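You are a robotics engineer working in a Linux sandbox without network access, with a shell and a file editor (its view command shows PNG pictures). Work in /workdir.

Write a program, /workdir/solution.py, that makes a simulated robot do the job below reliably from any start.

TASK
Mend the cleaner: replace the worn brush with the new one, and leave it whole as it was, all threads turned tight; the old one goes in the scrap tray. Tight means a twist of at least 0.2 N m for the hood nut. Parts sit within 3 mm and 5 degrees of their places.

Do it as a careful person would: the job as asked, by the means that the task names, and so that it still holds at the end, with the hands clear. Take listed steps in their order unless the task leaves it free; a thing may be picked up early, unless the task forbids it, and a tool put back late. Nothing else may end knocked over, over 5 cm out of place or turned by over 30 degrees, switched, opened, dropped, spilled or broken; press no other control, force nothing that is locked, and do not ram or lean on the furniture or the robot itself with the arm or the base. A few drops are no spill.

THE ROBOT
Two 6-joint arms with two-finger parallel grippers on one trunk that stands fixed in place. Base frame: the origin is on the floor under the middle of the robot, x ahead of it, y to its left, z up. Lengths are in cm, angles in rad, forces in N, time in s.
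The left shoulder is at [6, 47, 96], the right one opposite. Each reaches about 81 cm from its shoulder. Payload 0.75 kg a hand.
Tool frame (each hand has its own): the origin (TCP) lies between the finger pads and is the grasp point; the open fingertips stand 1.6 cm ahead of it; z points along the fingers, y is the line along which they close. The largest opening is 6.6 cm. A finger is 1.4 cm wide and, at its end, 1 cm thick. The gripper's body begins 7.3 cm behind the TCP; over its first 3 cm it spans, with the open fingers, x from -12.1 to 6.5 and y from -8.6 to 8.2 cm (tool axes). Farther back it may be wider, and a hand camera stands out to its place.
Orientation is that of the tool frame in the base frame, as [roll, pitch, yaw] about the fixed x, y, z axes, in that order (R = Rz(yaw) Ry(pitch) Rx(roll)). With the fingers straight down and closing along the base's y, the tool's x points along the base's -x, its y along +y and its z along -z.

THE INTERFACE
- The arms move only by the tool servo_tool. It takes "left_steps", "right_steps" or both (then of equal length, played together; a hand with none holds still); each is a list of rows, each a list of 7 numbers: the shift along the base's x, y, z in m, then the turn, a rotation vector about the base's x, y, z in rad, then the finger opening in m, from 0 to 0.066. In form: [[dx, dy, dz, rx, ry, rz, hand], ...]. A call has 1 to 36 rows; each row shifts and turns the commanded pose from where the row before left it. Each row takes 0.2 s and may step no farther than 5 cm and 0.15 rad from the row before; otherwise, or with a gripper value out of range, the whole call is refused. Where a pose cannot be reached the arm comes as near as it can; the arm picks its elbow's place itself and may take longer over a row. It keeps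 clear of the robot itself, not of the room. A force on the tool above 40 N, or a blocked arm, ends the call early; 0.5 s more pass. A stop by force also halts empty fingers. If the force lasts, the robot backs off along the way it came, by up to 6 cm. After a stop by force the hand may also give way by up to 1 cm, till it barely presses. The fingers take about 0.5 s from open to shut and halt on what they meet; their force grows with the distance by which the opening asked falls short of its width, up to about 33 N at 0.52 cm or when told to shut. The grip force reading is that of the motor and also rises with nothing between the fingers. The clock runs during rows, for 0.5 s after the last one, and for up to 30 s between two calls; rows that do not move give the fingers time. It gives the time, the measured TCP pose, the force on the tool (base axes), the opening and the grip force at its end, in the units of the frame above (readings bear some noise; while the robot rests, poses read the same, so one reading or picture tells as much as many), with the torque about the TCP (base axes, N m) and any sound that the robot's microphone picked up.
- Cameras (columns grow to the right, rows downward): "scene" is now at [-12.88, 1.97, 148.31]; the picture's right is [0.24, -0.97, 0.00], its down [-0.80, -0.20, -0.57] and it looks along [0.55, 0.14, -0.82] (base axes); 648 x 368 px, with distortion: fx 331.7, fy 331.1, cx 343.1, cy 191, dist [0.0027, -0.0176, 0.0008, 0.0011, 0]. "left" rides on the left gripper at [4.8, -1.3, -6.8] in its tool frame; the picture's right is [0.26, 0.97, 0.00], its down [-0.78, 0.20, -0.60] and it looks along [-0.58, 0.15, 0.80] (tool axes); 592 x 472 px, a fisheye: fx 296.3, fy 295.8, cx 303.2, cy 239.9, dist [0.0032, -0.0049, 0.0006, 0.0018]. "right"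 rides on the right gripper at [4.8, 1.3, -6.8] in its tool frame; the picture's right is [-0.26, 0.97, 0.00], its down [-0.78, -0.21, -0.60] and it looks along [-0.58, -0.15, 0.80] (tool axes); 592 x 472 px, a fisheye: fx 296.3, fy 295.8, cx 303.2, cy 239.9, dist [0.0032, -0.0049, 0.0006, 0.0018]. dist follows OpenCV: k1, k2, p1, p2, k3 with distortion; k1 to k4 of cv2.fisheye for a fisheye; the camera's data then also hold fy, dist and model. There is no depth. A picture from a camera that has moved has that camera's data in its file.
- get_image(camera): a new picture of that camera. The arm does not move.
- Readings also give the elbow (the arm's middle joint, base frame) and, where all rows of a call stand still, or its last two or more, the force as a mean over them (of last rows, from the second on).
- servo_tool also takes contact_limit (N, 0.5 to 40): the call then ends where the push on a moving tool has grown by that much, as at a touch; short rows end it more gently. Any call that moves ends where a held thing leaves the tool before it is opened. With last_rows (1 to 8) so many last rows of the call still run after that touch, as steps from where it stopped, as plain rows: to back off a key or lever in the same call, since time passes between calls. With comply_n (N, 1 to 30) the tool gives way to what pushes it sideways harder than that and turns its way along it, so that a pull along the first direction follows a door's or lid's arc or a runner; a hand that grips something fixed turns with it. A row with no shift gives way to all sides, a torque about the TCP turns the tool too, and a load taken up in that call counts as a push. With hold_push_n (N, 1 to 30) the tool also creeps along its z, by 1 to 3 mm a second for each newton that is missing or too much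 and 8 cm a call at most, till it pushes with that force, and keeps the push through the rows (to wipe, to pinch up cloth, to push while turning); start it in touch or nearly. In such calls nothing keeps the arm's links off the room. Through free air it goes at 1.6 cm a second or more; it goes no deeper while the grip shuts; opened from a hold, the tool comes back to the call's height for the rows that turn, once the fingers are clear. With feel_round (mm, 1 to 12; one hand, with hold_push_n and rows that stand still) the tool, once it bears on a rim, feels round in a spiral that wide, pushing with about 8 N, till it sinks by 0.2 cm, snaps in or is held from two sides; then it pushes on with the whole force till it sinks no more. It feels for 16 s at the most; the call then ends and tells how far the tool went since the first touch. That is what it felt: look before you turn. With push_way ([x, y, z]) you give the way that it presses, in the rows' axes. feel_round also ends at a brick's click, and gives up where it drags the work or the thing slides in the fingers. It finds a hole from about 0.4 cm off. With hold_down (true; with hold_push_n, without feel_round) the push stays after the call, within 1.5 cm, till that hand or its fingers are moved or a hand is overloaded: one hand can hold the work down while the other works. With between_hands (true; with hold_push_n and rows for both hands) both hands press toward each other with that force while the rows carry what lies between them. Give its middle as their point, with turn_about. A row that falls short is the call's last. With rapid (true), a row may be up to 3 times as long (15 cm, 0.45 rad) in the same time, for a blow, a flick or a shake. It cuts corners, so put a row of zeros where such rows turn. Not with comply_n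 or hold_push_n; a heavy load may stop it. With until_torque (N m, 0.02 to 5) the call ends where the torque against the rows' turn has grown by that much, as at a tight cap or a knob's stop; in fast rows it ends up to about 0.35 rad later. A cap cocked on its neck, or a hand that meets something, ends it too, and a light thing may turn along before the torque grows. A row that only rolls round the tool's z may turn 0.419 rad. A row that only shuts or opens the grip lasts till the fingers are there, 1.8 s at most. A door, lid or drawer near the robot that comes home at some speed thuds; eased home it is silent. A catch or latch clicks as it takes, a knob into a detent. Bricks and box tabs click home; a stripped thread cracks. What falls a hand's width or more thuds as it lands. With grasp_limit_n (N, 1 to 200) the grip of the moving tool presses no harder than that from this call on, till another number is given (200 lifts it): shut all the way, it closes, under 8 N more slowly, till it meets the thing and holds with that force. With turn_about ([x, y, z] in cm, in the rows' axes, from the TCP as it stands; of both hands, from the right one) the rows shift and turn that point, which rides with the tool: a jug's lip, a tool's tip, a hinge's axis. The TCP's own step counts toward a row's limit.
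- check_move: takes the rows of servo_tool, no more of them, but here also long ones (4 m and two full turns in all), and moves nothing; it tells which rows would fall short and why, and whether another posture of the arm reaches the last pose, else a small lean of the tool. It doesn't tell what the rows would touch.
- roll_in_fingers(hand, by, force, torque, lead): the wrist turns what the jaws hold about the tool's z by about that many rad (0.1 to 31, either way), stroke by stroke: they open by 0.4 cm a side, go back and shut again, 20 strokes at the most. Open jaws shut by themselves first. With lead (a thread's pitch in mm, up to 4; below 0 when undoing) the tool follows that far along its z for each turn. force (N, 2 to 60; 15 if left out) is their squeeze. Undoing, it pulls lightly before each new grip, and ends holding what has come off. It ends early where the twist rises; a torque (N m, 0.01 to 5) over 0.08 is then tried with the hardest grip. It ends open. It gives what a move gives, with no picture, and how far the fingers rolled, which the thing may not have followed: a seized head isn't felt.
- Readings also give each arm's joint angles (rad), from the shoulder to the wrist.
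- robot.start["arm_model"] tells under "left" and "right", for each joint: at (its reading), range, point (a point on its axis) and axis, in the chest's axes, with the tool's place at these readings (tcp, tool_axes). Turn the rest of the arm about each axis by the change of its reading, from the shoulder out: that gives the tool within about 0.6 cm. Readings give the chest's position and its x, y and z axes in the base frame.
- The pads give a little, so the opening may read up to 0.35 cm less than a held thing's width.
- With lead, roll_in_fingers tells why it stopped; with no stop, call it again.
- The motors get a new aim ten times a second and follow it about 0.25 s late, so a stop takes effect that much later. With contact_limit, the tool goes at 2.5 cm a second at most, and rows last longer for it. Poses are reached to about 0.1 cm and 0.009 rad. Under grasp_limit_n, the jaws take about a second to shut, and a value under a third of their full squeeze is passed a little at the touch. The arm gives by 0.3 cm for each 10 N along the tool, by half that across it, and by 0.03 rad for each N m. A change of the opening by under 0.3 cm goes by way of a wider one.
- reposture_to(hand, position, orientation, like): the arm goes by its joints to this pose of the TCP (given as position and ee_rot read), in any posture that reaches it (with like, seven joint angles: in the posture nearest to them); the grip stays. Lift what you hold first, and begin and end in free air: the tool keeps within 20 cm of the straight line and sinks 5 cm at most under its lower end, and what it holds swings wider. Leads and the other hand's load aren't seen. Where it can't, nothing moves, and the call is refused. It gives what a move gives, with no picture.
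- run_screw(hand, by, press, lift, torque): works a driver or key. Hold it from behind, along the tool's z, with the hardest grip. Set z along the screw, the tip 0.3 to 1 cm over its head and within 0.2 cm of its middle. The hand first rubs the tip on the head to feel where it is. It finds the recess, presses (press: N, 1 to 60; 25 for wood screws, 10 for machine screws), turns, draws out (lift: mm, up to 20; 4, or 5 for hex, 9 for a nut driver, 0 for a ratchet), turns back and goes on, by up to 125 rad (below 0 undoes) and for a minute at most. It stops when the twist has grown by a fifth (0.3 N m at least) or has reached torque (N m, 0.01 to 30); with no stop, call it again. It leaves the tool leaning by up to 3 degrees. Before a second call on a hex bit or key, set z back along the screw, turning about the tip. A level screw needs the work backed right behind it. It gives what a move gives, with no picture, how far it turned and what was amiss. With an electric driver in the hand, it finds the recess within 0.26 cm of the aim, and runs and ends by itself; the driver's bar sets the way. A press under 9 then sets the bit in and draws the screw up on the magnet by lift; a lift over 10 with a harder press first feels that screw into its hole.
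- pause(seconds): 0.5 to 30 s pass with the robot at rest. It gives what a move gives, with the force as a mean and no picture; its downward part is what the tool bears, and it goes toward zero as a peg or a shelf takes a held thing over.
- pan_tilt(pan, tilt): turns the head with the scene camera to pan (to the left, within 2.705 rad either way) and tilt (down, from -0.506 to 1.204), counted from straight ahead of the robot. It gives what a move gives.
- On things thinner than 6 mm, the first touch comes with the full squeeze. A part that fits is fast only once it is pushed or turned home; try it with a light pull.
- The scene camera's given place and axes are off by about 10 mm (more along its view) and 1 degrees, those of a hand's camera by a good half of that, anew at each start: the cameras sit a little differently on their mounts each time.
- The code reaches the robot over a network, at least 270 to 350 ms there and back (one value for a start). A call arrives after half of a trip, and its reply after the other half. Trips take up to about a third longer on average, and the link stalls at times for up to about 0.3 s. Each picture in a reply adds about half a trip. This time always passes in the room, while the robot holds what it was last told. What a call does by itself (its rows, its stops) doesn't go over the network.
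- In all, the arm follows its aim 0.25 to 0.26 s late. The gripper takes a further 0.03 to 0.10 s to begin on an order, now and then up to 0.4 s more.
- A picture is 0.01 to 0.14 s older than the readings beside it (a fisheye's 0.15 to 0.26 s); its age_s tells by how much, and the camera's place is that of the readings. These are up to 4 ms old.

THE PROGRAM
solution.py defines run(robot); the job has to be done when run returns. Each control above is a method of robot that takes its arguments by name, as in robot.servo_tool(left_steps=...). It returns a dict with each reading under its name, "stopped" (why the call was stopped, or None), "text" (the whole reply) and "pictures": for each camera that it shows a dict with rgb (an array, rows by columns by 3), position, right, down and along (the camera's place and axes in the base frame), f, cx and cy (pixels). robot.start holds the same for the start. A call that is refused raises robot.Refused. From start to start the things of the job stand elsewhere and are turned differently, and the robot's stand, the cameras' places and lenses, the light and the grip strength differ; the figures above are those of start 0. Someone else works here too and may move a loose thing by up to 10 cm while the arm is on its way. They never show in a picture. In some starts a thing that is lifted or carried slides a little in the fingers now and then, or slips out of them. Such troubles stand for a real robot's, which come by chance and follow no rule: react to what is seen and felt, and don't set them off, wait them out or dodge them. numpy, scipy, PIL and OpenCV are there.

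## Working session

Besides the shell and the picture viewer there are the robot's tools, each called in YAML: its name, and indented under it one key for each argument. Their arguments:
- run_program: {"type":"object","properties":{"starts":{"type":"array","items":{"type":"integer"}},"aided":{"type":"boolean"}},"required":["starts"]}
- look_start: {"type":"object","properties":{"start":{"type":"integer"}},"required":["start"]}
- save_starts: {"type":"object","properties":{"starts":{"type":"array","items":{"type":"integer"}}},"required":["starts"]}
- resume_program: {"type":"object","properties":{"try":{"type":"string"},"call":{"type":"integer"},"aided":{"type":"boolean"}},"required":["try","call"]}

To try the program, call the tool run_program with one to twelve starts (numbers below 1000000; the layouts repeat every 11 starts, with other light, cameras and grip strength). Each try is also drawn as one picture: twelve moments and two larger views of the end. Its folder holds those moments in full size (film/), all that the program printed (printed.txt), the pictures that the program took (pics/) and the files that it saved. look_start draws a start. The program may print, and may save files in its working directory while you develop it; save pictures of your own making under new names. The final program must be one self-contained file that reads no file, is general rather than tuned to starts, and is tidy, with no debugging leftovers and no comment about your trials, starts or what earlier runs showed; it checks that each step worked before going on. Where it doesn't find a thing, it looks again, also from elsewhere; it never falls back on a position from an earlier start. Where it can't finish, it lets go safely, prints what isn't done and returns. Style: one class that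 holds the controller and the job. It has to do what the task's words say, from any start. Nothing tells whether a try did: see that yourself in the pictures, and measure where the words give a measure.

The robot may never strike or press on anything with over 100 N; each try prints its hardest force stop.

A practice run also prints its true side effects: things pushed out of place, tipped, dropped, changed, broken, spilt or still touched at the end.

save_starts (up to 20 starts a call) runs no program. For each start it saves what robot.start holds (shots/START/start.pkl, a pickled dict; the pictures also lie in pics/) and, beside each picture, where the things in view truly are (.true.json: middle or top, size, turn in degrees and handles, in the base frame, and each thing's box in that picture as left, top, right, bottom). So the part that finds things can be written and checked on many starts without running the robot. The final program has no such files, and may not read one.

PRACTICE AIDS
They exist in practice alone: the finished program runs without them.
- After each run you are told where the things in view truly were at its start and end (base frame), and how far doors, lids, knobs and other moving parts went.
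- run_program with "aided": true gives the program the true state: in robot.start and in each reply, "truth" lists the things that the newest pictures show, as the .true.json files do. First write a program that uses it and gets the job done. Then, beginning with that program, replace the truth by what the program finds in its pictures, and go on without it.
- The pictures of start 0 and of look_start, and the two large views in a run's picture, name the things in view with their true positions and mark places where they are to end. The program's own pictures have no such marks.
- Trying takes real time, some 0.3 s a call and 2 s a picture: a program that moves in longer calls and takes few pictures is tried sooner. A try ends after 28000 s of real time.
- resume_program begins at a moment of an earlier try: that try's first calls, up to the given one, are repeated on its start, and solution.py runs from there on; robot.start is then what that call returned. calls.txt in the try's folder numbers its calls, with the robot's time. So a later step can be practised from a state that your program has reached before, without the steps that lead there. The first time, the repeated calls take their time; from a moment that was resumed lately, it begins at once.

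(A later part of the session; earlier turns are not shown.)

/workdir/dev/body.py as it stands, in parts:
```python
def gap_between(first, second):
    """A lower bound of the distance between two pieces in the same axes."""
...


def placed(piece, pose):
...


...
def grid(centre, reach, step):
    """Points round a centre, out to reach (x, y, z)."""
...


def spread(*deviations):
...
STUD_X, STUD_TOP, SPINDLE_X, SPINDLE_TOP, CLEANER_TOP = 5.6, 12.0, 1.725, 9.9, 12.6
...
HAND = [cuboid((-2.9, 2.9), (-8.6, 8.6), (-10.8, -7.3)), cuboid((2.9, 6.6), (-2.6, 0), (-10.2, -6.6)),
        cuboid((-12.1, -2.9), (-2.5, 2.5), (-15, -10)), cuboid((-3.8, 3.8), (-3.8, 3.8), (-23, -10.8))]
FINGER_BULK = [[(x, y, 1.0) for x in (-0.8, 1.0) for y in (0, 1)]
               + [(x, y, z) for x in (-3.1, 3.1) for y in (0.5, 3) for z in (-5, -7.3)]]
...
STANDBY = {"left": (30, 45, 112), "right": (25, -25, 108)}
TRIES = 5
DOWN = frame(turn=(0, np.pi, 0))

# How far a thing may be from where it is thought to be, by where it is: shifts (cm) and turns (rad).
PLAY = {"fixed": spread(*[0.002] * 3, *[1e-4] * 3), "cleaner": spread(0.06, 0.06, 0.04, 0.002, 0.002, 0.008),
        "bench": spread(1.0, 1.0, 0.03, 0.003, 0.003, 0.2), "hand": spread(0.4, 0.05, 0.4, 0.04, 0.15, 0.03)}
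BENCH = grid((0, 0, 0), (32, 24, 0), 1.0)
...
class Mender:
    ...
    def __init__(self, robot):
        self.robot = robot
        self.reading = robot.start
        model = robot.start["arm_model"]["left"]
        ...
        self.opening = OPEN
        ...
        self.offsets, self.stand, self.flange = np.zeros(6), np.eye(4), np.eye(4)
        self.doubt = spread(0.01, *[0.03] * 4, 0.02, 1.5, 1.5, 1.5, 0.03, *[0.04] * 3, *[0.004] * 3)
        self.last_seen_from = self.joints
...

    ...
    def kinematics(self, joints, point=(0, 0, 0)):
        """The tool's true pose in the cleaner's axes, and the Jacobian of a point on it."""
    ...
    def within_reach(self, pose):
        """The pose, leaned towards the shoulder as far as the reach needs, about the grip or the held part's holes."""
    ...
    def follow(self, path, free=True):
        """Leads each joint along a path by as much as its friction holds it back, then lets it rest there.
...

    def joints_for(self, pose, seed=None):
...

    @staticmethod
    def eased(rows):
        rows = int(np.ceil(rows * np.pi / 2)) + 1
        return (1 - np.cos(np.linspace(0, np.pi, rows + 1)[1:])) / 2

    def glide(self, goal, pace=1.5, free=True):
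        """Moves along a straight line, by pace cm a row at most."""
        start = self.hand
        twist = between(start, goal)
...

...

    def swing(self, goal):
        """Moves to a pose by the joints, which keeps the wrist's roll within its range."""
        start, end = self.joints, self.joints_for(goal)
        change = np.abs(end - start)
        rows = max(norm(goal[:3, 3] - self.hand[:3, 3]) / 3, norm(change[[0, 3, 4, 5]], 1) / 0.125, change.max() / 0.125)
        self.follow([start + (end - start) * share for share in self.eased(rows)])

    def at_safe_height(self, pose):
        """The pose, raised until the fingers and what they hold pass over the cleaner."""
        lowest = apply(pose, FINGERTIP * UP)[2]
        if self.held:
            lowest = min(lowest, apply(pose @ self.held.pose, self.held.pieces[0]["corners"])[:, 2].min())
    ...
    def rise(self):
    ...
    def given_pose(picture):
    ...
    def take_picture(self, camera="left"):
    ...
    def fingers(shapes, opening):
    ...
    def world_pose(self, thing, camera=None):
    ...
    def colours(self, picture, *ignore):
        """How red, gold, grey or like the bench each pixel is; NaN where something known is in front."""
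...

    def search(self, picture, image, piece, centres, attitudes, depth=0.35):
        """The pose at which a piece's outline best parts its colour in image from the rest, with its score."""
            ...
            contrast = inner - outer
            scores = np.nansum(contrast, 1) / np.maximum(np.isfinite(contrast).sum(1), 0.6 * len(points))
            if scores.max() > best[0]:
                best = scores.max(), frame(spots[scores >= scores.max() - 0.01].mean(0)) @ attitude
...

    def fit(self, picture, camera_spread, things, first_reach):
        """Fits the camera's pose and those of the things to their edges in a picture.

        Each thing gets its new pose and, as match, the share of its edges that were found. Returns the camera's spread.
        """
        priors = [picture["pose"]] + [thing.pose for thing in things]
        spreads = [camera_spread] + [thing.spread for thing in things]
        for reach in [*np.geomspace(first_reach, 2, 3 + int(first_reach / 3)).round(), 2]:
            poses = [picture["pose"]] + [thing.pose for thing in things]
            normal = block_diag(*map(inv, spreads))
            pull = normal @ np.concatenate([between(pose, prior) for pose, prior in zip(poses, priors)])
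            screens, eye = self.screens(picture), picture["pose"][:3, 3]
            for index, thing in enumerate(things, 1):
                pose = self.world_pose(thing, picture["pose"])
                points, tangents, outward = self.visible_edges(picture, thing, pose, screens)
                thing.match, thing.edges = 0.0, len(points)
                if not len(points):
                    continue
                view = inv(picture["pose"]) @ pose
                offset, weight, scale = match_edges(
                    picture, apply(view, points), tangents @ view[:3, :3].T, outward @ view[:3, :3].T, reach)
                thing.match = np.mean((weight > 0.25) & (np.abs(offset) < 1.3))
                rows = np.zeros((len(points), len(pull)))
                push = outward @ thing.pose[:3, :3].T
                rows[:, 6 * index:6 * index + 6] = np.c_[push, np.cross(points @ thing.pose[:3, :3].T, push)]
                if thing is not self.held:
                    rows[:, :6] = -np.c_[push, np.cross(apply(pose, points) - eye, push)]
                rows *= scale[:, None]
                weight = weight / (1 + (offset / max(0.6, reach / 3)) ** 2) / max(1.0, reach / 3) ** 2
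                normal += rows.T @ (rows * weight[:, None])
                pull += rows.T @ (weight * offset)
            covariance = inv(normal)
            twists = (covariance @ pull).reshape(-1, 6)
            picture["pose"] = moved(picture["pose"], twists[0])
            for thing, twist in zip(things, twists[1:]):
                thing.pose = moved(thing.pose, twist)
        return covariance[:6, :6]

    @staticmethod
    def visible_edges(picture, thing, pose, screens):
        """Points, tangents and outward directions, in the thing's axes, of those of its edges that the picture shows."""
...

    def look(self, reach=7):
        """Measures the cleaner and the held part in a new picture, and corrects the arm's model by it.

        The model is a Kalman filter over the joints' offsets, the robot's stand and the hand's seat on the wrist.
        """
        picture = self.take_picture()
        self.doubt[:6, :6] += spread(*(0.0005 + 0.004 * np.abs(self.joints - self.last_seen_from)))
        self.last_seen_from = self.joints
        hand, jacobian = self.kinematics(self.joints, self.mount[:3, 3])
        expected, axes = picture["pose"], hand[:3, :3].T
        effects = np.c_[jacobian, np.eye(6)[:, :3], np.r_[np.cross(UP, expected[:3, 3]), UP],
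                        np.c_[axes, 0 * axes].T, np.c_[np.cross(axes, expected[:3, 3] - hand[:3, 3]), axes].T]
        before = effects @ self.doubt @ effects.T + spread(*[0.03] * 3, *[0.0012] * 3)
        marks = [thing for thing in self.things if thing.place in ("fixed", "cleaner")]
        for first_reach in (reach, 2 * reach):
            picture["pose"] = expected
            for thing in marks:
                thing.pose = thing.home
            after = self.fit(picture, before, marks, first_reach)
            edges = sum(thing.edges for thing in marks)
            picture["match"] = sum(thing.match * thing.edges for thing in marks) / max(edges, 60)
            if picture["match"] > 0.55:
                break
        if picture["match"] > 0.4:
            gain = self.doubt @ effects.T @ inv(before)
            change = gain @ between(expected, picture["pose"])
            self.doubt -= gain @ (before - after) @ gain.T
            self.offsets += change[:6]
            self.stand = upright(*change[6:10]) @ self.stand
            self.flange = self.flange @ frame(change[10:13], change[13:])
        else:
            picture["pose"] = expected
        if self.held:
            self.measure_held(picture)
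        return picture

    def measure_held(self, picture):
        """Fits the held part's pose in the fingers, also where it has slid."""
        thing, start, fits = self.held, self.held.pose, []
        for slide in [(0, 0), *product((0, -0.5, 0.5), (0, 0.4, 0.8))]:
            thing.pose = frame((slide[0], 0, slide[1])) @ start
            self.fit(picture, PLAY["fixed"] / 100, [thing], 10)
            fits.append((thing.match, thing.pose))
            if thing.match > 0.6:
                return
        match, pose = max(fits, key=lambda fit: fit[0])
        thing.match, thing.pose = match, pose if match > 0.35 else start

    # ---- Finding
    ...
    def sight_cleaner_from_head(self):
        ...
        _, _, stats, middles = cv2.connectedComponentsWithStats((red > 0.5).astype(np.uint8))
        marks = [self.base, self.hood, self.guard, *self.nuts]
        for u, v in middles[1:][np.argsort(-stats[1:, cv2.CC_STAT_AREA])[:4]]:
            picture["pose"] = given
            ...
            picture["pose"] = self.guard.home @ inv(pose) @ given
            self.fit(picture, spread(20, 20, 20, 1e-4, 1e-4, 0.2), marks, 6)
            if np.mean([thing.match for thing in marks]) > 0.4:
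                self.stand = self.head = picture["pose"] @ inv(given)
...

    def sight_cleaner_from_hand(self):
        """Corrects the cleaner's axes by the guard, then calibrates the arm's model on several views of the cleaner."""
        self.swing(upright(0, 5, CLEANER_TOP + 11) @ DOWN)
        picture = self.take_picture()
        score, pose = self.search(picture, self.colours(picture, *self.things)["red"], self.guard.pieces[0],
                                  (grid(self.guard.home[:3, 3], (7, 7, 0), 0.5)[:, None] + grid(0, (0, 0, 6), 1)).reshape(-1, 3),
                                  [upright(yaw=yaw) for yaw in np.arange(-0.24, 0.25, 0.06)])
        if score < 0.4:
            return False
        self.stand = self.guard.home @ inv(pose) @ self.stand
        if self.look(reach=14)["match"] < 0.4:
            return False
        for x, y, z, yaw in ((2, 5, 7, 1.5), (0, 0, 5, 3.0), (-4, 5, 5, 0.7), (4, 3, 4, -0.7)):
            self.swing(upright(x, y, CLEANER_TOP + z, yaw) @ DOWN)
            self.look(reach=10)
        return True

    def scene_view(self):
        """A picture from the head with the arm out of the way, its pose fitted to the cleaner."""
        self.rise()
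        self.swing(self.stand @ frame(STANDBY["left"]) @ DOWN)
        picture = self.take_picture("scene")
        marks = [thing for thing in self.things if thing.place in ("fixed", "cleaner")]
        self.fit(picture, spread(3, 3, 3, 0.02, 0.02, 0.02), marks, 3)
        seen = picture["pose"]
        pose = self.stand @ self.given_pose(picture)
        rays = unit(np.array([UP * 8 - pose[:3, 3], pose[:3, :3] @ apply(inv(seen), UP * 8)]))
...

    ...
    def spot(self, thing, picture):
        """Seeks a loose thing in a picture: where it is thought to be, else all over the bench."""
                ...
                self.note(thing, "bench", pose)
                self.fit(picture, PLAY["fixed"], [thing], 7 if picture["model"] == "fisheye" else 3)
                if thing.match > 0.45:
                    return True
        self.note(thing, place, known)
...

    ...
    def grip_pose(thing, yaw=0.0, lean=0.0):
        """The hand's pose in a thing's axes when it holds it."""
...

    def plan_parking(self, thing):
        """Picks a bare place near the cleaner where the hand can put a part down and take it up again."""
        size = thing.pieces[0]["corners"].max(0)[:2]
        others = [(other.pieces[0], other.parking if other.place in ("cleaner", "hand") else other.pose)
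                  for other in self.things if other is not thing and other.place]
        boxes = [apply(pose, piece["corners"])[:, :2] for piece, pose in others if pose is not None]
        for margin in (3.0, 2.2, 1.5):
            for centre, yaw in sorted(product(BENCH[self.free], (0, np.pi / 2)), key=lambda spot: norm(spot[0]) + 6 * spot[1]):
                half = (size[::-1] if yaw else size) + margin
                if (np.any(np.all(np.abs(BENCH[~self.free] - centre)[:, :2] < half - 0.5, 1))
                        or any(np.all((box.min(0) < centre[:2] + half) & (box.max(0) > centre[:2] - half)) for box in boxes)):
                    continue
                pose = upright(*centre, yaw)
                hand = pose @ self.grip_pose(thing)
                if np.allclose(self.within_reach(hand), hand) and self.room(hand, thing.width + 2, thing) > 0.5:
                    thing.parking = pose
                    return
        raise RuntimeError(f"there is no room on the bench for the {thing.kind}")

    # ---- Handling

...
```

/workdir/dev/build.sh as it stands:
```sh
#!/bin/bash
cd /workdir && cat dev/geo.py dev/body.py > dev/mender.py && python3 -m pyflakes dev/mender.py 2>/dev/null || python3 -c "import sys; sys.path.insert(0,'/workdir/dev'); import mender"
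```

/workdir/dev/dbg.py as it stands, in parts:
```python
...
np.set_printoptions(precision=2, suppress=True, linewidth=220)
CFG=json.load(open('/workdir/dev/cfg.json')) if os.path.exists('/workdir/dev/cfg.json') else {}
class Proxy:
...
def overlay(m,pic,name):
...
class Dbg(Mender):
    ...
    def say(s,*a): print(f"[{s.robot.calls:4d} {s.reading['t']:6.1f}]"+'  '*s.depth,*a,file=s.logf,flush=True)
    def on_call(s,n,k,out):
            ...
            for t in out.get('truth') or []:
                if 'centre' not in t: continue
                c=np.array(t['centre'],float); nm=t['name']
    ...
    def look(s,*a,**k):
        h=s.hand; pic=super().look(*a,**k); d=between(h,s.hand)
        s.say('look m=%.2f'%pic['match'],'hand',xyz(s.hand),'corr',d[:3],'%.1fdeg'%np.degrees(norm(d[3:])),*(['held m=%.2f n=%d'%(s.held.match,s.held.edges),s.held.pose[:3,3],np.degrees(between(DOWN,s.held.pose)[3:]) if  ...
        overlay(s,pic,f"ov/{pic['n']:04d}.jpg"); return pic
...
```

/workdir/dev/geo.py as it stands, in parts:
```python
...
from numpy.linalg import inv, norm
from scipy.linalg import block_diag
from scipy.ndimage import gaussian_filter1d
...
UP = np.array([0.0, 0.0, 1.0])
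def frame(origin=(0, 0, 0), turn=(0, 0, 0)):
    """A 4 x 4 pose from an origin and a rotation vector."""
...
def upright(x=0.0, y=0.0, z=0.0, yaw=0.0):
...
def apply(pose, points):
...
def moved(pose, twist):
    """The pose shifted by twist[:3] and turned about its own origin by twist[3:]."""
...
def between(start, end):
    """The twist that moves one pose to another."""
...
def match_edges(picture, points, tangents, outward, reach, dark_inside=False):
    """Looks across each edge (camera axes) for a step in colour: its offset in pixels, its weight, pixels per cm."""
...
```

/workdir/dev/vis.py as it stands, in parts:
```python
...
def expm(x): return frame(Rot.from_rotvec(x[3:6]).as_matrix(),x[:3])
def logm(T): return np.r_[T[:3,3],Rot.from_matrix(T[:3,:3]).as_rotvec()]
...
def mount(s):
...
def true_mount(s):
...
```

run_program:
  starts: [0]
  aided: true

```text
start 0: the program ran to its end; ended at 74 s after 26 calls; force stops 0; side effects: none; picture: runs/017_start0/film.png
truly, at the start (base frame, cm): new brush middle [52.4, 38.8, 76.3], turned 24.0 degrees; brush hood middle [52.0, 18.7, 81.3], turned -135.0 degrees; splash guard middle [52.0, 18.7, 84.8], turned -135.0 degrees; hood nut middle [55.9, 22.7, 85.9], turned -135.0 degrees; hood nut middle [48.0, 14.8, 85.9], turned -135.0 degrees; scrap top [34.3, 11.0, 74.4], turned -135.0 degrees; scrap tray middle [34.3, 11.0, 75.2], turned -135.0 degrees; leaflet middle [69.9, 2.6, 87.3], turned -142.0 degrees
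truly, at the end (base frame, cm): new brush middle [52.4, 38.8, 76.3], turned 24.0 degrees; bearing bridge middle [52.0, 18.7, 83.7], turned -135.0 degrees; brush hood middle [52.0, 18.7, 81.3], turned -135.0 degrees; splash guard middle [52.0, 18.7, 84.8], turned -135.0 degrees; hood nut middle [55.9, 22.7, 85.9], turned -135.0 degrees; hood nut middle [48.0, 14.8, 85.9], turned -135.0 degrees; scrap top [34.3, 11.0, 74.4], turned -135.0 degrees
done
calls 26 t 73.3 real 75 cpu 9
```

```bash
cd /workdir && cat runs/017_start0/log.txt; ls runs/017_start0 runs/017_start0/ov
```

```text
[   0    0.0] == step 0
[   1    0.0]    TRUE brush hood [(0.0, -0.0, 7.3, 0.0, 0)]
[   1    0.0]    TRUE splash guard [(0.0, -0.0, 10.8, 0.0, 0)]
[   1    0.0]    TRUE hood nut [(5.59, 0.07, 11.9, 0.0, 0), (-5.59, 0.07, 11.9, 0.0, 0)]
[   1    0.0]    TRUE scrap tray [(-17.96, 7.07, 1.2, 0.0, 0)]
[   2    2.2]    TRUE new brush [(14.5, 13.93, 2.3, 159.0, 0)]
[   2    3.8] > calibrate_camera
[   3    6.0]   fingers 5.0 {} 5.0 0.1 [  30.23   44.9   111.61 -179.9     1.06]
[   5    7.8]   fingers 3.5 {} 3.48 0.1 [  30.21   44.87  111.6  -179.84    1.41]
[   7    9.7]   fingers 2.0 {} 2.0 0.0 [  30.16   44.88  111.55 -179.84    1.75]
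[   9   11.6]   fingers 6.6 {} 6.61 0.0 [  30.14   44.88  111.48 -179.84    2.1 ]
[  10   11.6] mount [ 4.97 -1.38 -7.54] [-0.5595, -0.4272, 1.259]
[  10   11.6] > sight_cleaner_from_head
[  11   11.6]   search 0.87 [56.32 18.03 80.74 45.84  0.  ] 0.8s
[  11   11.6] stand True [53.27 17.41 73.79 45.69  0.  ]
[  11   11.6] > sight_cleaner_from_hand
[  12   11.6]      TRUE leaflet [(1.27, -24.04, 13.3, -7.0, 0)]
[  12   11.6]      TRUE hold-down bar [(30.05, 0.07, 0.6, 89.0, 0), (35.0, 0.07, 0.6, 90.0, 0)]
[  12   20.5]   move 26 [ -0.    5.   23.6 180.    0. ] err [-0.12  0.06 -0.93] dq [ 3.01 18.81 -0.73 -2.79  6.08  0.44] F [ 7.6 -4.7  1.1] gap 6.61
[  13   20.5]      TRUE fitted brush [(1.77, 0.07, 6.7, 0.0, 0)]
[  13   20.5]      TRUE bearing bridge [(0.0, -0.0, 9.7, 0.0, 0)]
[  13   20.5]   search 0.87 [-2.5  2.  12.4  0.   0. ] 0.4s
[  14   20.5]   look m=0.58 hand [  2.27   3.16  22.33 179.86   1.42] corr [-0.11  0.1   1.66] 0.4deg
[  15   28.5]   move 23 [  2.     5.    19.6  -94.06   0.  ] err [ 0.13  0.08 -0.44] dq [-1.73  7.24  2.81 -2.93 -1.98  4.64] F [ 7.9 -3.9 -0.7] gap 6.61
[  16   28.5]      TRUE worn brush [(-1.7, -0.0, 6.7, 0.0, 0)]
[  16   28.5]   look m=0.45 hand [  2.16   5.05  19.26 -93.63   0.78] corr [ 0.04 -0.03  0.1 ] 0.4deg
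[  18   44.5]   move 63 [-0.    0.   17.6  -8.11  0.  ] err [0.08 0.12 0.13] dq [-1.7  -3.35  1.49 -0.4   3.98 -0.65] F [-1.7  1.2 -0.3] gap 6.61
[  19   44.5]   look m=0.56 hand [ 0.17  0.16 17.86 -7.82  0.2 ] corr [0.09 0.05 0.13] 0.4deg
[  21   53.4]      TRUE hold-down bar [(30.05, 0.07, 0.6, 89.0, 0)]
[  21   58.8]   move 55 [  -4.      5.     17.6  -139.89    0.  ] err [-0.01  0.02  0.01] dq [-1.08 -0.92  1.31  3.29 -0.68 -1.16] F [ 4.  -4.1 -0.9] gap 6.61
[  22   58.8]   look m=0.56 hand [  -3.96    5.03   17.76 -140.22    0.35] corr [0.05 0.01 0.16] 0.4deg
[  23   58.8]      TRUE hold-down bar [(30.05, 0.07, 0.6, 89.0, 0), (35.0, 0.07, 0.6, 90.0, 0)]
[  23   66.0]   move 24 [  4.     3.    16.6  139.89   0.  ] err [0.14 0.18 0.16] dq [-1.39 -6.64  6.26 -5.68  0.11  1.19] F [-6.7  5.2 -2.3] gap 6.61
[  24   66.0]   look m=0.44 hand [  4.16   3.3   16.74 140.11   0.43] corr [ 0.01  0.12 -0.02] 0.3deg
[  24   66.0] stand True [50.06 16.84 73.8  45.26  0.  ]
[  24   66.0] > scene_view
[  25   73.3]   move 21 [  5.88  34.07  38.2  134.74   0.  ] err [-0.26  0.12  0.55] dq [  1.25 -14.04  -7.16   4.91   6.66   2.89] F [ 0.3 -0.5  3.6] gap 6.61
[  26   73.3] search 0.95 [-18.    7.2   0.  -90.    0. ] 1.8s
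[  26   73.3] spot tray True m=0.89 [-18.     7.02  -0.   -89.44   0.02]
[  26   73.3] search 0.55 [14.6 14.   0.   0.   0. ] 0.0s
[  26   73.3] spot brush True m=0.93 [14.43 13.98 -0.   -0.    0.  ]
[  26   73.3] > plan_parking hood
[  26   73.3] parking [ 0. 10.  0.  0.  0.]
[  26   73.3] > plan_parking guard
[  26   73.3] parking [21.  7.  0.  0.  0.]
[  26   73.3] > plan_parking bridge
[  26   73.3] parking [30. 13.  0.  0.  0.]
[  26   73.3] > plan_parking nut
[  26   73.3] parking [-13.  -5.   0.   0.   0.]
[  26   73.3] > plan_parking nut
[  26   73.3] parking [-19.  -4.   0.   0.   0.]
[  26   73.3] == step 1
runs/017_start0:
calls.txt
ck00_0.pkl
ck01_26.pkl
film
film.png
log.txt
ov
pics
printed.txt
solution.py

runs/017_start0/ov:
0004.pkl
0006.pkl
0008.pkl
0010.pkl
0011.pkl
0013.pkl
0014.jpg
0014.pkl
0016.jpg
0016.pkl
0019.jpg
0019.pkl
0022.jpg
0022.pkl
0024.jpg
0024.pkl
0026.jpg
0026.pkl
```

```bash
cd /workdir && python3 dev/mont.py /tmp/m.png 2 0.9 0 runs/017_start0/ov/00{14,16,24,26}.jpg; python3 - <<'E'
import sys; sys.path.insert(0,'dev')
from vis import *
ET=expm(np.array([.42,0,0,0,np.radians(-.4),0]))
for s in (0,1,2,3,7,8): print(s,logm(ET@true_mount(s)).round(4).tolist())
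E
```

```text
0 [4.9703, -1.3946, -7.5449, -0.5599, -0.4262, 1.2588]
1 [4.5657, -1.3851, -6.4265, -0.5554, -0.4164, 1.264]
2 [4.4484, -1.4732, -6.8379, -0.5515, -0.4175, 1.2667]
3 [4.7923, -1.297, -6.3482, -0.55, -0.4322, 1.2549]
7 [5.5192, -1.738, -7.633, -0.5571, -0.4266, 1.2595]
8 [4.5482, -1.7055, -6.006, -0.5458, -0.4208, 1.2618]
```

View /tmp/m.png

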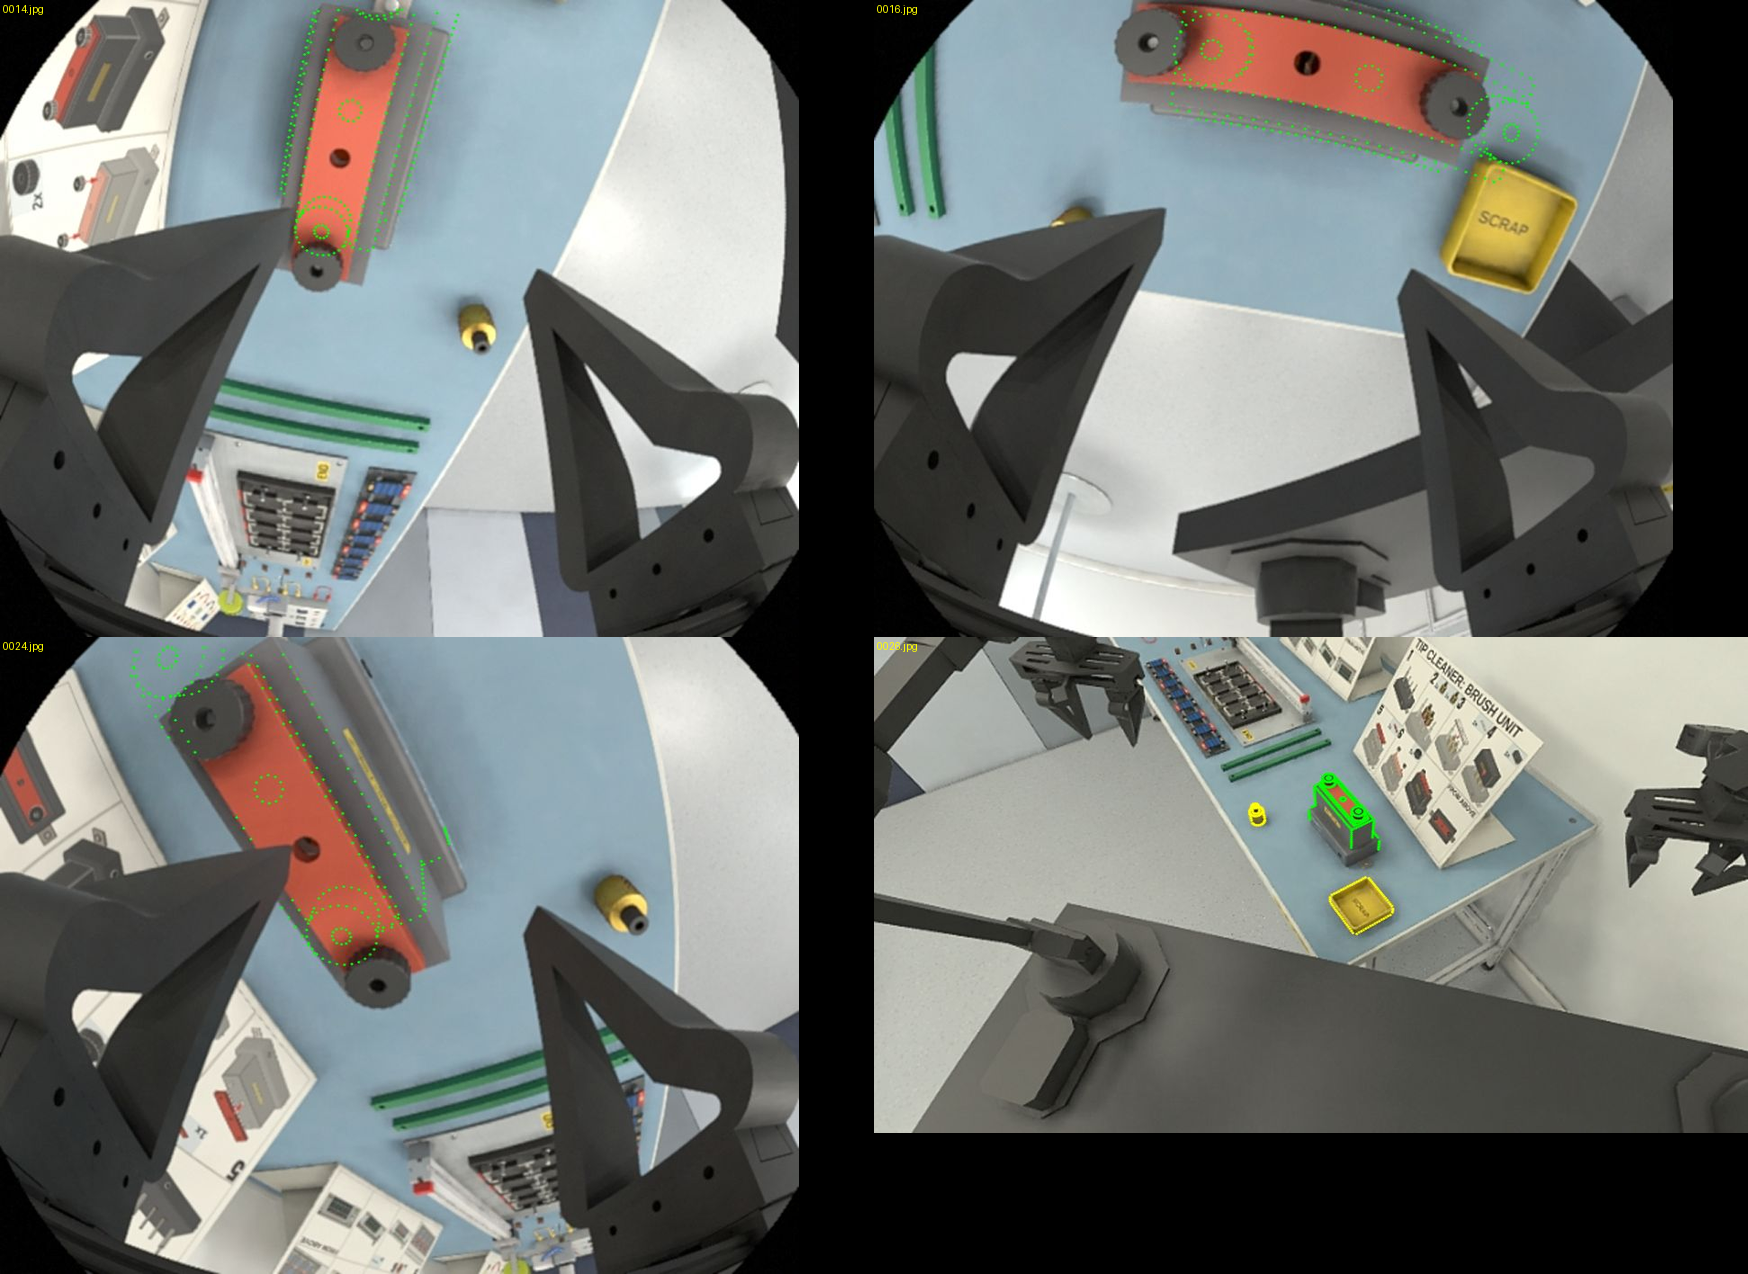

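```bash
cd /workdir && cat > dev/ed.py <<'E'
import re
class Ed:
    def __init__(s,f='/workdir/dev/body.py'): s.f=f; s.t=open(f).read()
    def rep(s,a,b):
        assert s.t.count(a)==1,(s.t.count(a),a); s.t=s.t.replace(a,b)
    def meth(s,name,new):
        m=re.search(r'(    @staticmethod\n|    @property\n)?    def %s\(.*?(?=\n    (?:def |@|# ----)|\n\n\ndef |\Z)'%name,s.t,re.S); assert m,name
        s.t=s.t[:m.start()]+(new.strip('\n')+'\n' if new else '')+s.t[m.end()+(0 if new else 1):]
    def save(s): open(s.f,'w').write(s.t)
E
python3 - <<'E'
import sys; sys.path.insert(0,'/workdir/dev')
from ed import Ed
e=Ed()
e.meth('fit','''
    def fit(self, picture, camera_spread, things, first_reach):
        """Fits the camera's pose and those of the things to their edges, sought within first_reach pixels.

        Returns the camera's spread and the match: the share of the edges found, for the direction in which it is least.
        """
        priors = [picture["pose"]] + [thing.pose for thing in things]
        firmness = block_diag(*map(inv, [camera_spread] + [thing.spread for thing in things]))
        for reach in [*np.geomspace(first_reach, 2, 3 + int(first_reach / 3)).round(), 2]:
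            poses = [picture["pose"]] + [thing.pose for thing in things]
            normal, pull = firmness.copy(), firmness @ np.concatenate([*map(between, poses, priors)])
            screens, eye = self.screens(picture), picture["pose"][:3, 3]
            shown, found = 2.0 * np.eye(2), np.eye(2)
            for index, thing in enumerate(things, 1):
                pose = self.world_pose(thing, picture["pose"])
                points, tangents, outward = self.visible_edges(picture, thing, pose, screens)
                if not len(points):
                    continue
                view = inv(picture["pose"]) @ pose
                offset, weight, scale = match_edges(
                    picture, apply(view, points), tangents @ view[:3, :3].T, outward @ view[:3, :3].T, reach)
                hits = outward[(weight > 0.25) & (np.abs(offset) < 1.3), :2]
                shown, found = shown + outward[:, :2].T @ outward[:, :2], found + hits.T @ hits
                rows = np.zeros((len(points), len(pull)))
                push = outward @ thing.pose[:3, :3].T
                rows[:, 6 * index:6 * index + 6] = np.c_[push, np.cross(points @ thing.pose[:3, :3].T, push)]
                if thing is not self.held:
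                    rows[:, :6] = -np.c_[push, np.cross(apply(pose, points) - eye, push)]
                rows *= scale[:, None]
                weight = weight / (1 + (offset / max(0.6, reach / 3)) ** 2) / max(1.0, reach / 3) ** 2
                normal += rows.T @ (rows * weight[:, None])
                pull += rows.T @ (weight * offset)
            covariance = inv(normal)
            twists = (covariance @ pull).reshape(-1, 6)
            picture["pose"] = moved(picture["pose"], twists[0])
            for thing, twist in zip(things, twists[1:]):
                thing.pose = moved(thing.pose, twist)
        return covariance[:6, :6], eigh(found, shown)[0][0]

    def fit_cleaner(self, picture, camera_spread, first_reach, shifts=(0,)):
        """Fits the camera to the cleaner and the parts on it, from the best of some shifts along it."""
        marks = [thing for thing in self.things if thing.place in ("fixed", "cleaner")]
        start, fits = picture["pose"], []
        for shift in shifts:
            picture["pose"] = upright(shift) @ start
            for thing in marks:
                thing.pose = thing.home
            after, match = self.fit(picture, camera_spread, marks, first_reach)
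            fits.append((match, after, picture["pose"], [thing.pose for thing in marks]))
            if match > GOOD_MATCH:
                break
        picture["match"], after, picture["pose"], poses = max(fits, key=lambda fit: fit[0])
        for thing, pose in zip(marks, poses):
            thing.pose = pose
        return after
''')
e.meth('look','''
    def look(self, reach=7):
        """Measures the cleaner and the held part in a new picture, and corrects the arm's model by it.

        The model is a Kalman filter over the joints' offsets, the robot's stand and the hand's seat on the wrist.
        """
        picture = self.take_picture()
        self.doubt[:6, :6] += spread(*(0.0005 + 0.004 * np.abs(self.joints - self.last_seen_from)))
        self.last_seen_from = self.joints
        hand, jacobian = self.kinematics(self.joints, self.mount[:3, 3])
        expected, axes = picture["pose"], hand[:3, :3].T
        effects = np.c_[jacobian, np.eye(6)[:, :3], np.r_[np.cross(UP, expected[:3, 3]), UP],
                        np.c_[axes, 0 * axes].T, np.c_[np.cross(axes, expected[:3, 3] - hand[:3, 3]), axes].T]
        before = effects @ self.doubt @ effects.T + spread(*[0.03] * 3, *[0.0012] * 3)
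        after = self.fit_cleaner(picture, before, reach)
        if picture["match"] < FAIR_MATCH:
            picture["pose"] = expected
            after = self.fit_cleaner(picture, before, 2 * reach)
        if picture["match"] < FAIR_MATCH:
            picture["pose"] = expected
        else:
            gain = self.doubt @ effects.T @ inv(before)
            change = gain @ between(expected, picture["pose"])
            self.doubt -= gain @ (before - after) @ gain.T
            self.offsets += change[:6]
            self.stand = upright(*change[6:10]) @ self.stand
            self.flange = self.flange @ frame(change[10:13], change[13:])
        if self.held:
            self.measure_held(picture)
        return picture
''')
e.meth('measure_held','''
    def measure_held(self, picture):
        """Fits the held part's pose in the fingers, also where it has slid."""
        thing, start, fits = self.held, self.held.pose, []
        for along, deeper in product((0, -0.5, 0.5), (0, 0.4, 0.8)):
            thing.pose = frame((along, 0, deeper)) @ start
            fits.append((self.fit(picture, PLAY["fixed"], [thing], 10)[1], thing.pose))
            if fits[-1][0] > GOOD_MATCH:
                break
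        thing.match, pose = max(fits, key=lambda fit: fit[0])
        thing.pose = pose if thing.match > FAIR_MATCH else start
''')
e.rep('''        marks = [self.base, self.hood, self.guard, *self.nuts]
        for u, v''','''        for u, v''')
e.rep('''            self.fit(picture, spread(20, 20, 20, 1e-4, 1e-4, 0.2), marks, 6)
            if np.mean([thing.match for thing in marks]) > 0.4:''','''            self.fit_cleaner(picture, spread(20, 20, 20, 1e-4, 1e-4, 0.2), 6, (0, -1.5, 1.5))
            if picture["match"] > FAIR_MATCH:''')
e.meth('sight_cleaner_from_hand','''
    def sight_cleaner_from_hand(self):
        """Corrects the cleaner's axes by the guard, then calibrates the arm's model on several views of the cleaner."""
        self.swing(upright(-5, 3, CLEANER_TOP + 10) @ DOWN)
        picture = self.take_picture()
        centres = grid(self.guard.home[:3, 3], (7, 7, 0), 0.5)[:, None] + grid(0, (0, 0, 6), 1)
        score, pose = self.search(picture, self.colours(picture, *self.things)["red"], self.guard.pieces[0],
                                  centres.reshape(-1, 3), [upright(yaw=yaw) for yaw in np.linspace(-0.24, 0.24, 9)])
        if score < 0.3:
            return False
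        picture["pose"] = self.guard.home @ inv(pose) @ picture["pose"]
        self.fit_cleaner(picture, spread(3, 3, 3, 0.06, 0.06, 0.06), 14, (0, -1, 1, -2, 2, -3, 3))
        if picture["match"] < FAIR_MATCH:
            return False
        seen = picture["pose"] @ inv(self.mount)
        self.stand = frame(seen[:3, 3] - self.hand[:3, 3]) @ self.stand
        shifts = self.kinematics(self.joints)[1][:3]
        self.doubt[:6, :6] = inv(inv(self.doubt[:6, :6]) + shifts.T @ shifts / TIP_ERROR ** 2)
        self.look(picture=picture)
        for x, y, z, yaw in ((-3, -1, 6, 1.2), (3, -1, 5, 2.2), (-3, 4, 4, -0.8)):
            self.swing(upright(x, y, CLEANER_TOP + z, yaw) @ DOWN)
            picture = self.look(reach=10)
        return picture["match"] > FAIR_MATCH
''')
e.rep('''    def look(self, reach=7):''','''    def look(self, reach=7, picture=None):''')
e.rep('''        picture = self.take_picture()
        self.doubt[:6, :6] +=''','''        picture = picture or self.take_picture()
        self.doubt[:6, :6] +=''')
e.rep('''        expected, axes = picture["pose"], hand[:3, :3].T
''','''        expected, axes = hand @ self.mount, hand[:3, :3].T
''')
e.rep('''        after = self.fit_cleaner(picture, before, reach)
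        if picture["match"] < FAIR_MATCH:
            picture["pose"] = expected
            after = self.fit_cleaner(picture, before, 2 * reach)
''','''        after = self.fit_cleaner(picture, before, reach, expected)
        if picture["match"] < FAIR_MATCH:
            picture["pose"] = expected
            after = self.fit_cleaner(picture, before, 2 * reach)
''')
e.rep('def fit_cleaner(self, picture, camera_spread, first_reach, shifts=(0,)):','def fit_cleaner(self, picture, camera_spread, first_reach, prior=None, shifts=(0,)):')
e.rep('self.fit(picture, camera_spread, marks, first_reach)','self.fit(picture, camera_spread, marks, first_reach, prior)')
e.rep('def fit(self, picture, camera_spread, things, first_reach):','def fit(self, picture, camera_spread, things, first_reach, prior=None):')
e.rep('priors = [picture["pose"]] + [thing.pose for thing in things]','priors = [picture["pose"] if prior is None else prior] + [thing.pose for thing in things]')
e.rep('6, (0, -1.5, 1.5))','6, shifts=(0, -1.5, 1.5))'); e.rep('14, (0, -1, 1, -2, 2, -3, 3))','14, shifts=(0, -1, 1, -2, 2, -3, 3))')
e.meth('scene_view','''
    def scene_view(self):
        """A picture from the head with the arm out of the way, its pose fitted to the cleaner."""
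        self.rise()
        self.swing(self.stand @ frame(STANDBY["left"]) @ DOWN)
        picture = self.take_picture("scene")
        self.fit_cleaner(picture, spread(1.2, 1.2, 1.2, 0.015, 0.015, 0.015), 3, self.stand @ self.given_pose(picture))
        return picture
''')
e.rep('''                self.fit(picture, PLAY["fixed"], [thing], 7 if picture["model"] == "fisheye" else 3)
                if thing.match > 0.45:
''','''                thing.match = self.fit(picture, PLAY["fixed"], [thing], 7 if picture["model"] == "fisheye" else 3)[1]
                if thing.match > FAIR_MATCH:
''')
e.rep('''            scores = np.nansum(contrast, 1) / np.maximum(np.isfinite(contrast).sum(1), 0.6 * len(points))
''','''            weights = outward[:, :2] ** 2 / np.sum(outward[:, :2] ** 2, 0)
            scores = np.mean(np.nan_to_num(contrast) @ weights / np.maximum(np.isfinite(contrast) @ weights, 0.6), 1)
''')
e.rep('TRIES = 5\n','TRIES = 5\nTIP_ERROR = 0.6\nFAIR_MATCH, GOOD_MATCH = 0.45, 0.65\n')
e.rep('"bench": spread(1.0, 1.0, 0.03, 0.003, 0.003, 0.2)','"bench": spread(1.0, 1.0, 0.1, 0.005, 0.005, 0.2)')
e.rep('spread(0.01, *[0.03] * 4, 0.02, 1.5, 1.5, 1.5, 0.03,','spread(0.01, *[0.03] * 4, 0.02, 1.5, 1.5, 1.5, 0.04,')
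e.meth('eased','''
    @staticmethod
    def eased(rows):
        """Shares of a way, one a row, that start and end gently and step by 1 / rows at most."""
        count = int(np.ceil(rows)) + 2
        speeds = np.minimum(np.minimum(np.arange(1, count + 1), np.arange(count, 0, -1)), 3)
        return np.cumsum(speeds) / speeds.sum()
''')
e.meth('swing','''
    def swing(self, goal):
        """Moves to a pose by the joints, which keeps the wrist's roll within its range."""
        start, end, path = self.joints, self.joints_for(goal), []
        if abs(end[5] - start[5]) > 1:
            path = [np.r_[start[:5], start[5] + (end[5] - start[5]) * share] for share in self.eased(abs(end[5] - start[5]) / 0.4)]
            start = path[-1]
        change = np.abs(end - start)
        rows = max(norm(goal[:3, 3] - self.hand[:3, 3]) / 3, norm(change[[0, 3, 5]], 1) / 0.12, change.max() / 0.1)
        self.follow(path + [start + (end - start) * share for share in self.eased(rows)])
''')
e.meth('plan_parking','''
    def plan_parking(self, thing):
        """Picks a bare place near the cleaner where the hand can put a part down and take it up again."""
        size = thing.pieces[0]["corners"].max(0)[:2]
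        others = [(other.pieces[0], other.parking if other.place in ("cleaner", "hand") else other.pose)
                  for other in self.things if other is not thing and other.place]
        boxes = [apply(pose, piece["corners"])[:, :2] for piece, pose in others if pose is not None]
        spots = sorted(product(BENCH[self.free], (0, np.pi / 2)), key=lambda spot: norm(spot[0] - (0, 11, 0)) + 6 * spot[1])
        for margin, (centre, yaw) in product((2.2, 1.4), spots):
            half = (size[::-1] if yaw else size) + margin
            if (np.any(np.all(np.abs(BENCH[~self.free] - centre)[:, :2] < half, 1))
                    or any(np.all((box.min(0) < centre[:2] + half) & (box.max(0) > centre[:2] - half)) for box in boxes)):
                continue
            pose = upright(*centre, yaw)
            hand = pose @ self.grip_pose(thing)
            if np.allclose(self.within_reach(hand), hand) and self.room(hand, thing.width + 1.6, thing) > 0.7:
                thing.parking = pose
                return
        raise RuntimeError(f"there is no room on the bench for the {thing.kind}")
''')
e.meth('room','''
    def room(self, hand, opening, ignore):
        """The least distance from the hand to the things but one; 0 where it would touch the bench."""
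        own = [placed(piece, hand) for piece in HAND + self.fingers(FINGER_BULK, opening)]
        others = [placed(piece, thing.pose) for thing in self.things for piece in thing.pieces
                  if thing.place not in (None, "hand") and thing is not ignore]
        if min(piece["corners"][:, 2].min() for piece in own) < 0.3:
            return 0.0
        return min(gap_between(piece, other) for piece, other in product(own, others))
''')
e.save()
g=Ed('/workdir/dev/geo.py'); g.rep('import block_diag','import block_diag, eigh'); g.save()
d=Ed('/workdir/dev/dbg.py'); d.rep("'held m=%.2f n=%d'%(s.held.match,s.held.edges)","'held m=%.2f'%s.held.match")
d.rep("    def search(s","    def fit_cleaner(s,pic,*a,**k):\n        r=super().fit_cleaner(pic,*a,**k)\n        if k or pic['model']!='fisheye': s.say('fitc m=%.2f'%pic['match'],pic['pose'][:3,3]); overlay(s,pic,f\"ov/{pic['n']:04d}.jpg\")\n        return r\n    def search(s")
d.rep("if 'centre' not in t: continue","if 'centre' not in t or t['name'] in('leaflet','hold-down bar'): continue")
d.save()
E
dev/build.sh; echo '{"truth":1,"until":8}' > dev/cfg.json
```

```text
(no output)
```

run_program:
  starts: [0]
  aided: true

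```text
start 0: the program ran to its end; ended at 345 s after 152 calls; force stops 0; side effects: none; picture: runs/018_start0/film.png
truly, at the start (base frame, cm): new brush middle [52.4, 38.8, 76.3], turned 24.0 degrees; brush hood middle [52.0, 18.7, 81.3], turned -135.0 degrees; splash guard middle [52.0, 18.7, 84.8], turned -135.0 degrees; hood nut middle [55.9, 22.7, 85.9], turned -135.0 degrees; hood nut middle [48.0, 14.8, 85.9], turned -135.0 degrees; scrap top [34.3, 11.0, 74.4], turned -135.0 degrees; scrap tray middle [34.3, 11.0, 75.2], turned -135.0 degrees; leaflet middle [69.9, 2.6, 87.3], turned -142.0 degrees
truly, at the end (base frame, cm): new brush middle [52.4, 38.8, 76.3], turned 24.0 degrees; brush hood middle [52.0, 18.7, 81.3], turned -135.0 degrees; splash guard middle [52.0, 18.7, 84.8], turned -135.0 degrees; hood nut middle [55.9, 22.7, 86.0], turned 156.0 degrees; hood nut middle [33.6, 21.1, 74.7], turned -62.0 degrees; scrap top [34.3, 11.0, 74.4], turned -135.0 degrees; scrap tray middle [34.3, 11.0, 75.2], turned -135.0 degrees; leaflet middle [69.9, 2.6, 87.3], turned -142.0 degrees; hold-down bar middle [73.2, 40.0, 74.6], turned -46.0 degrees; hold-down bar middle [76.7, 43.5, 74.6], turned -45.0 degrees
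mishap the fingers missed the nut
mishap the nut left the fingers
mishap the nut has moved
mishap the nut has moved
mishap the nut has moved
FAILED at step 2 RuntimeError('the nut has moved')
calls 152 t 344.6 real 340 cpu 27
```

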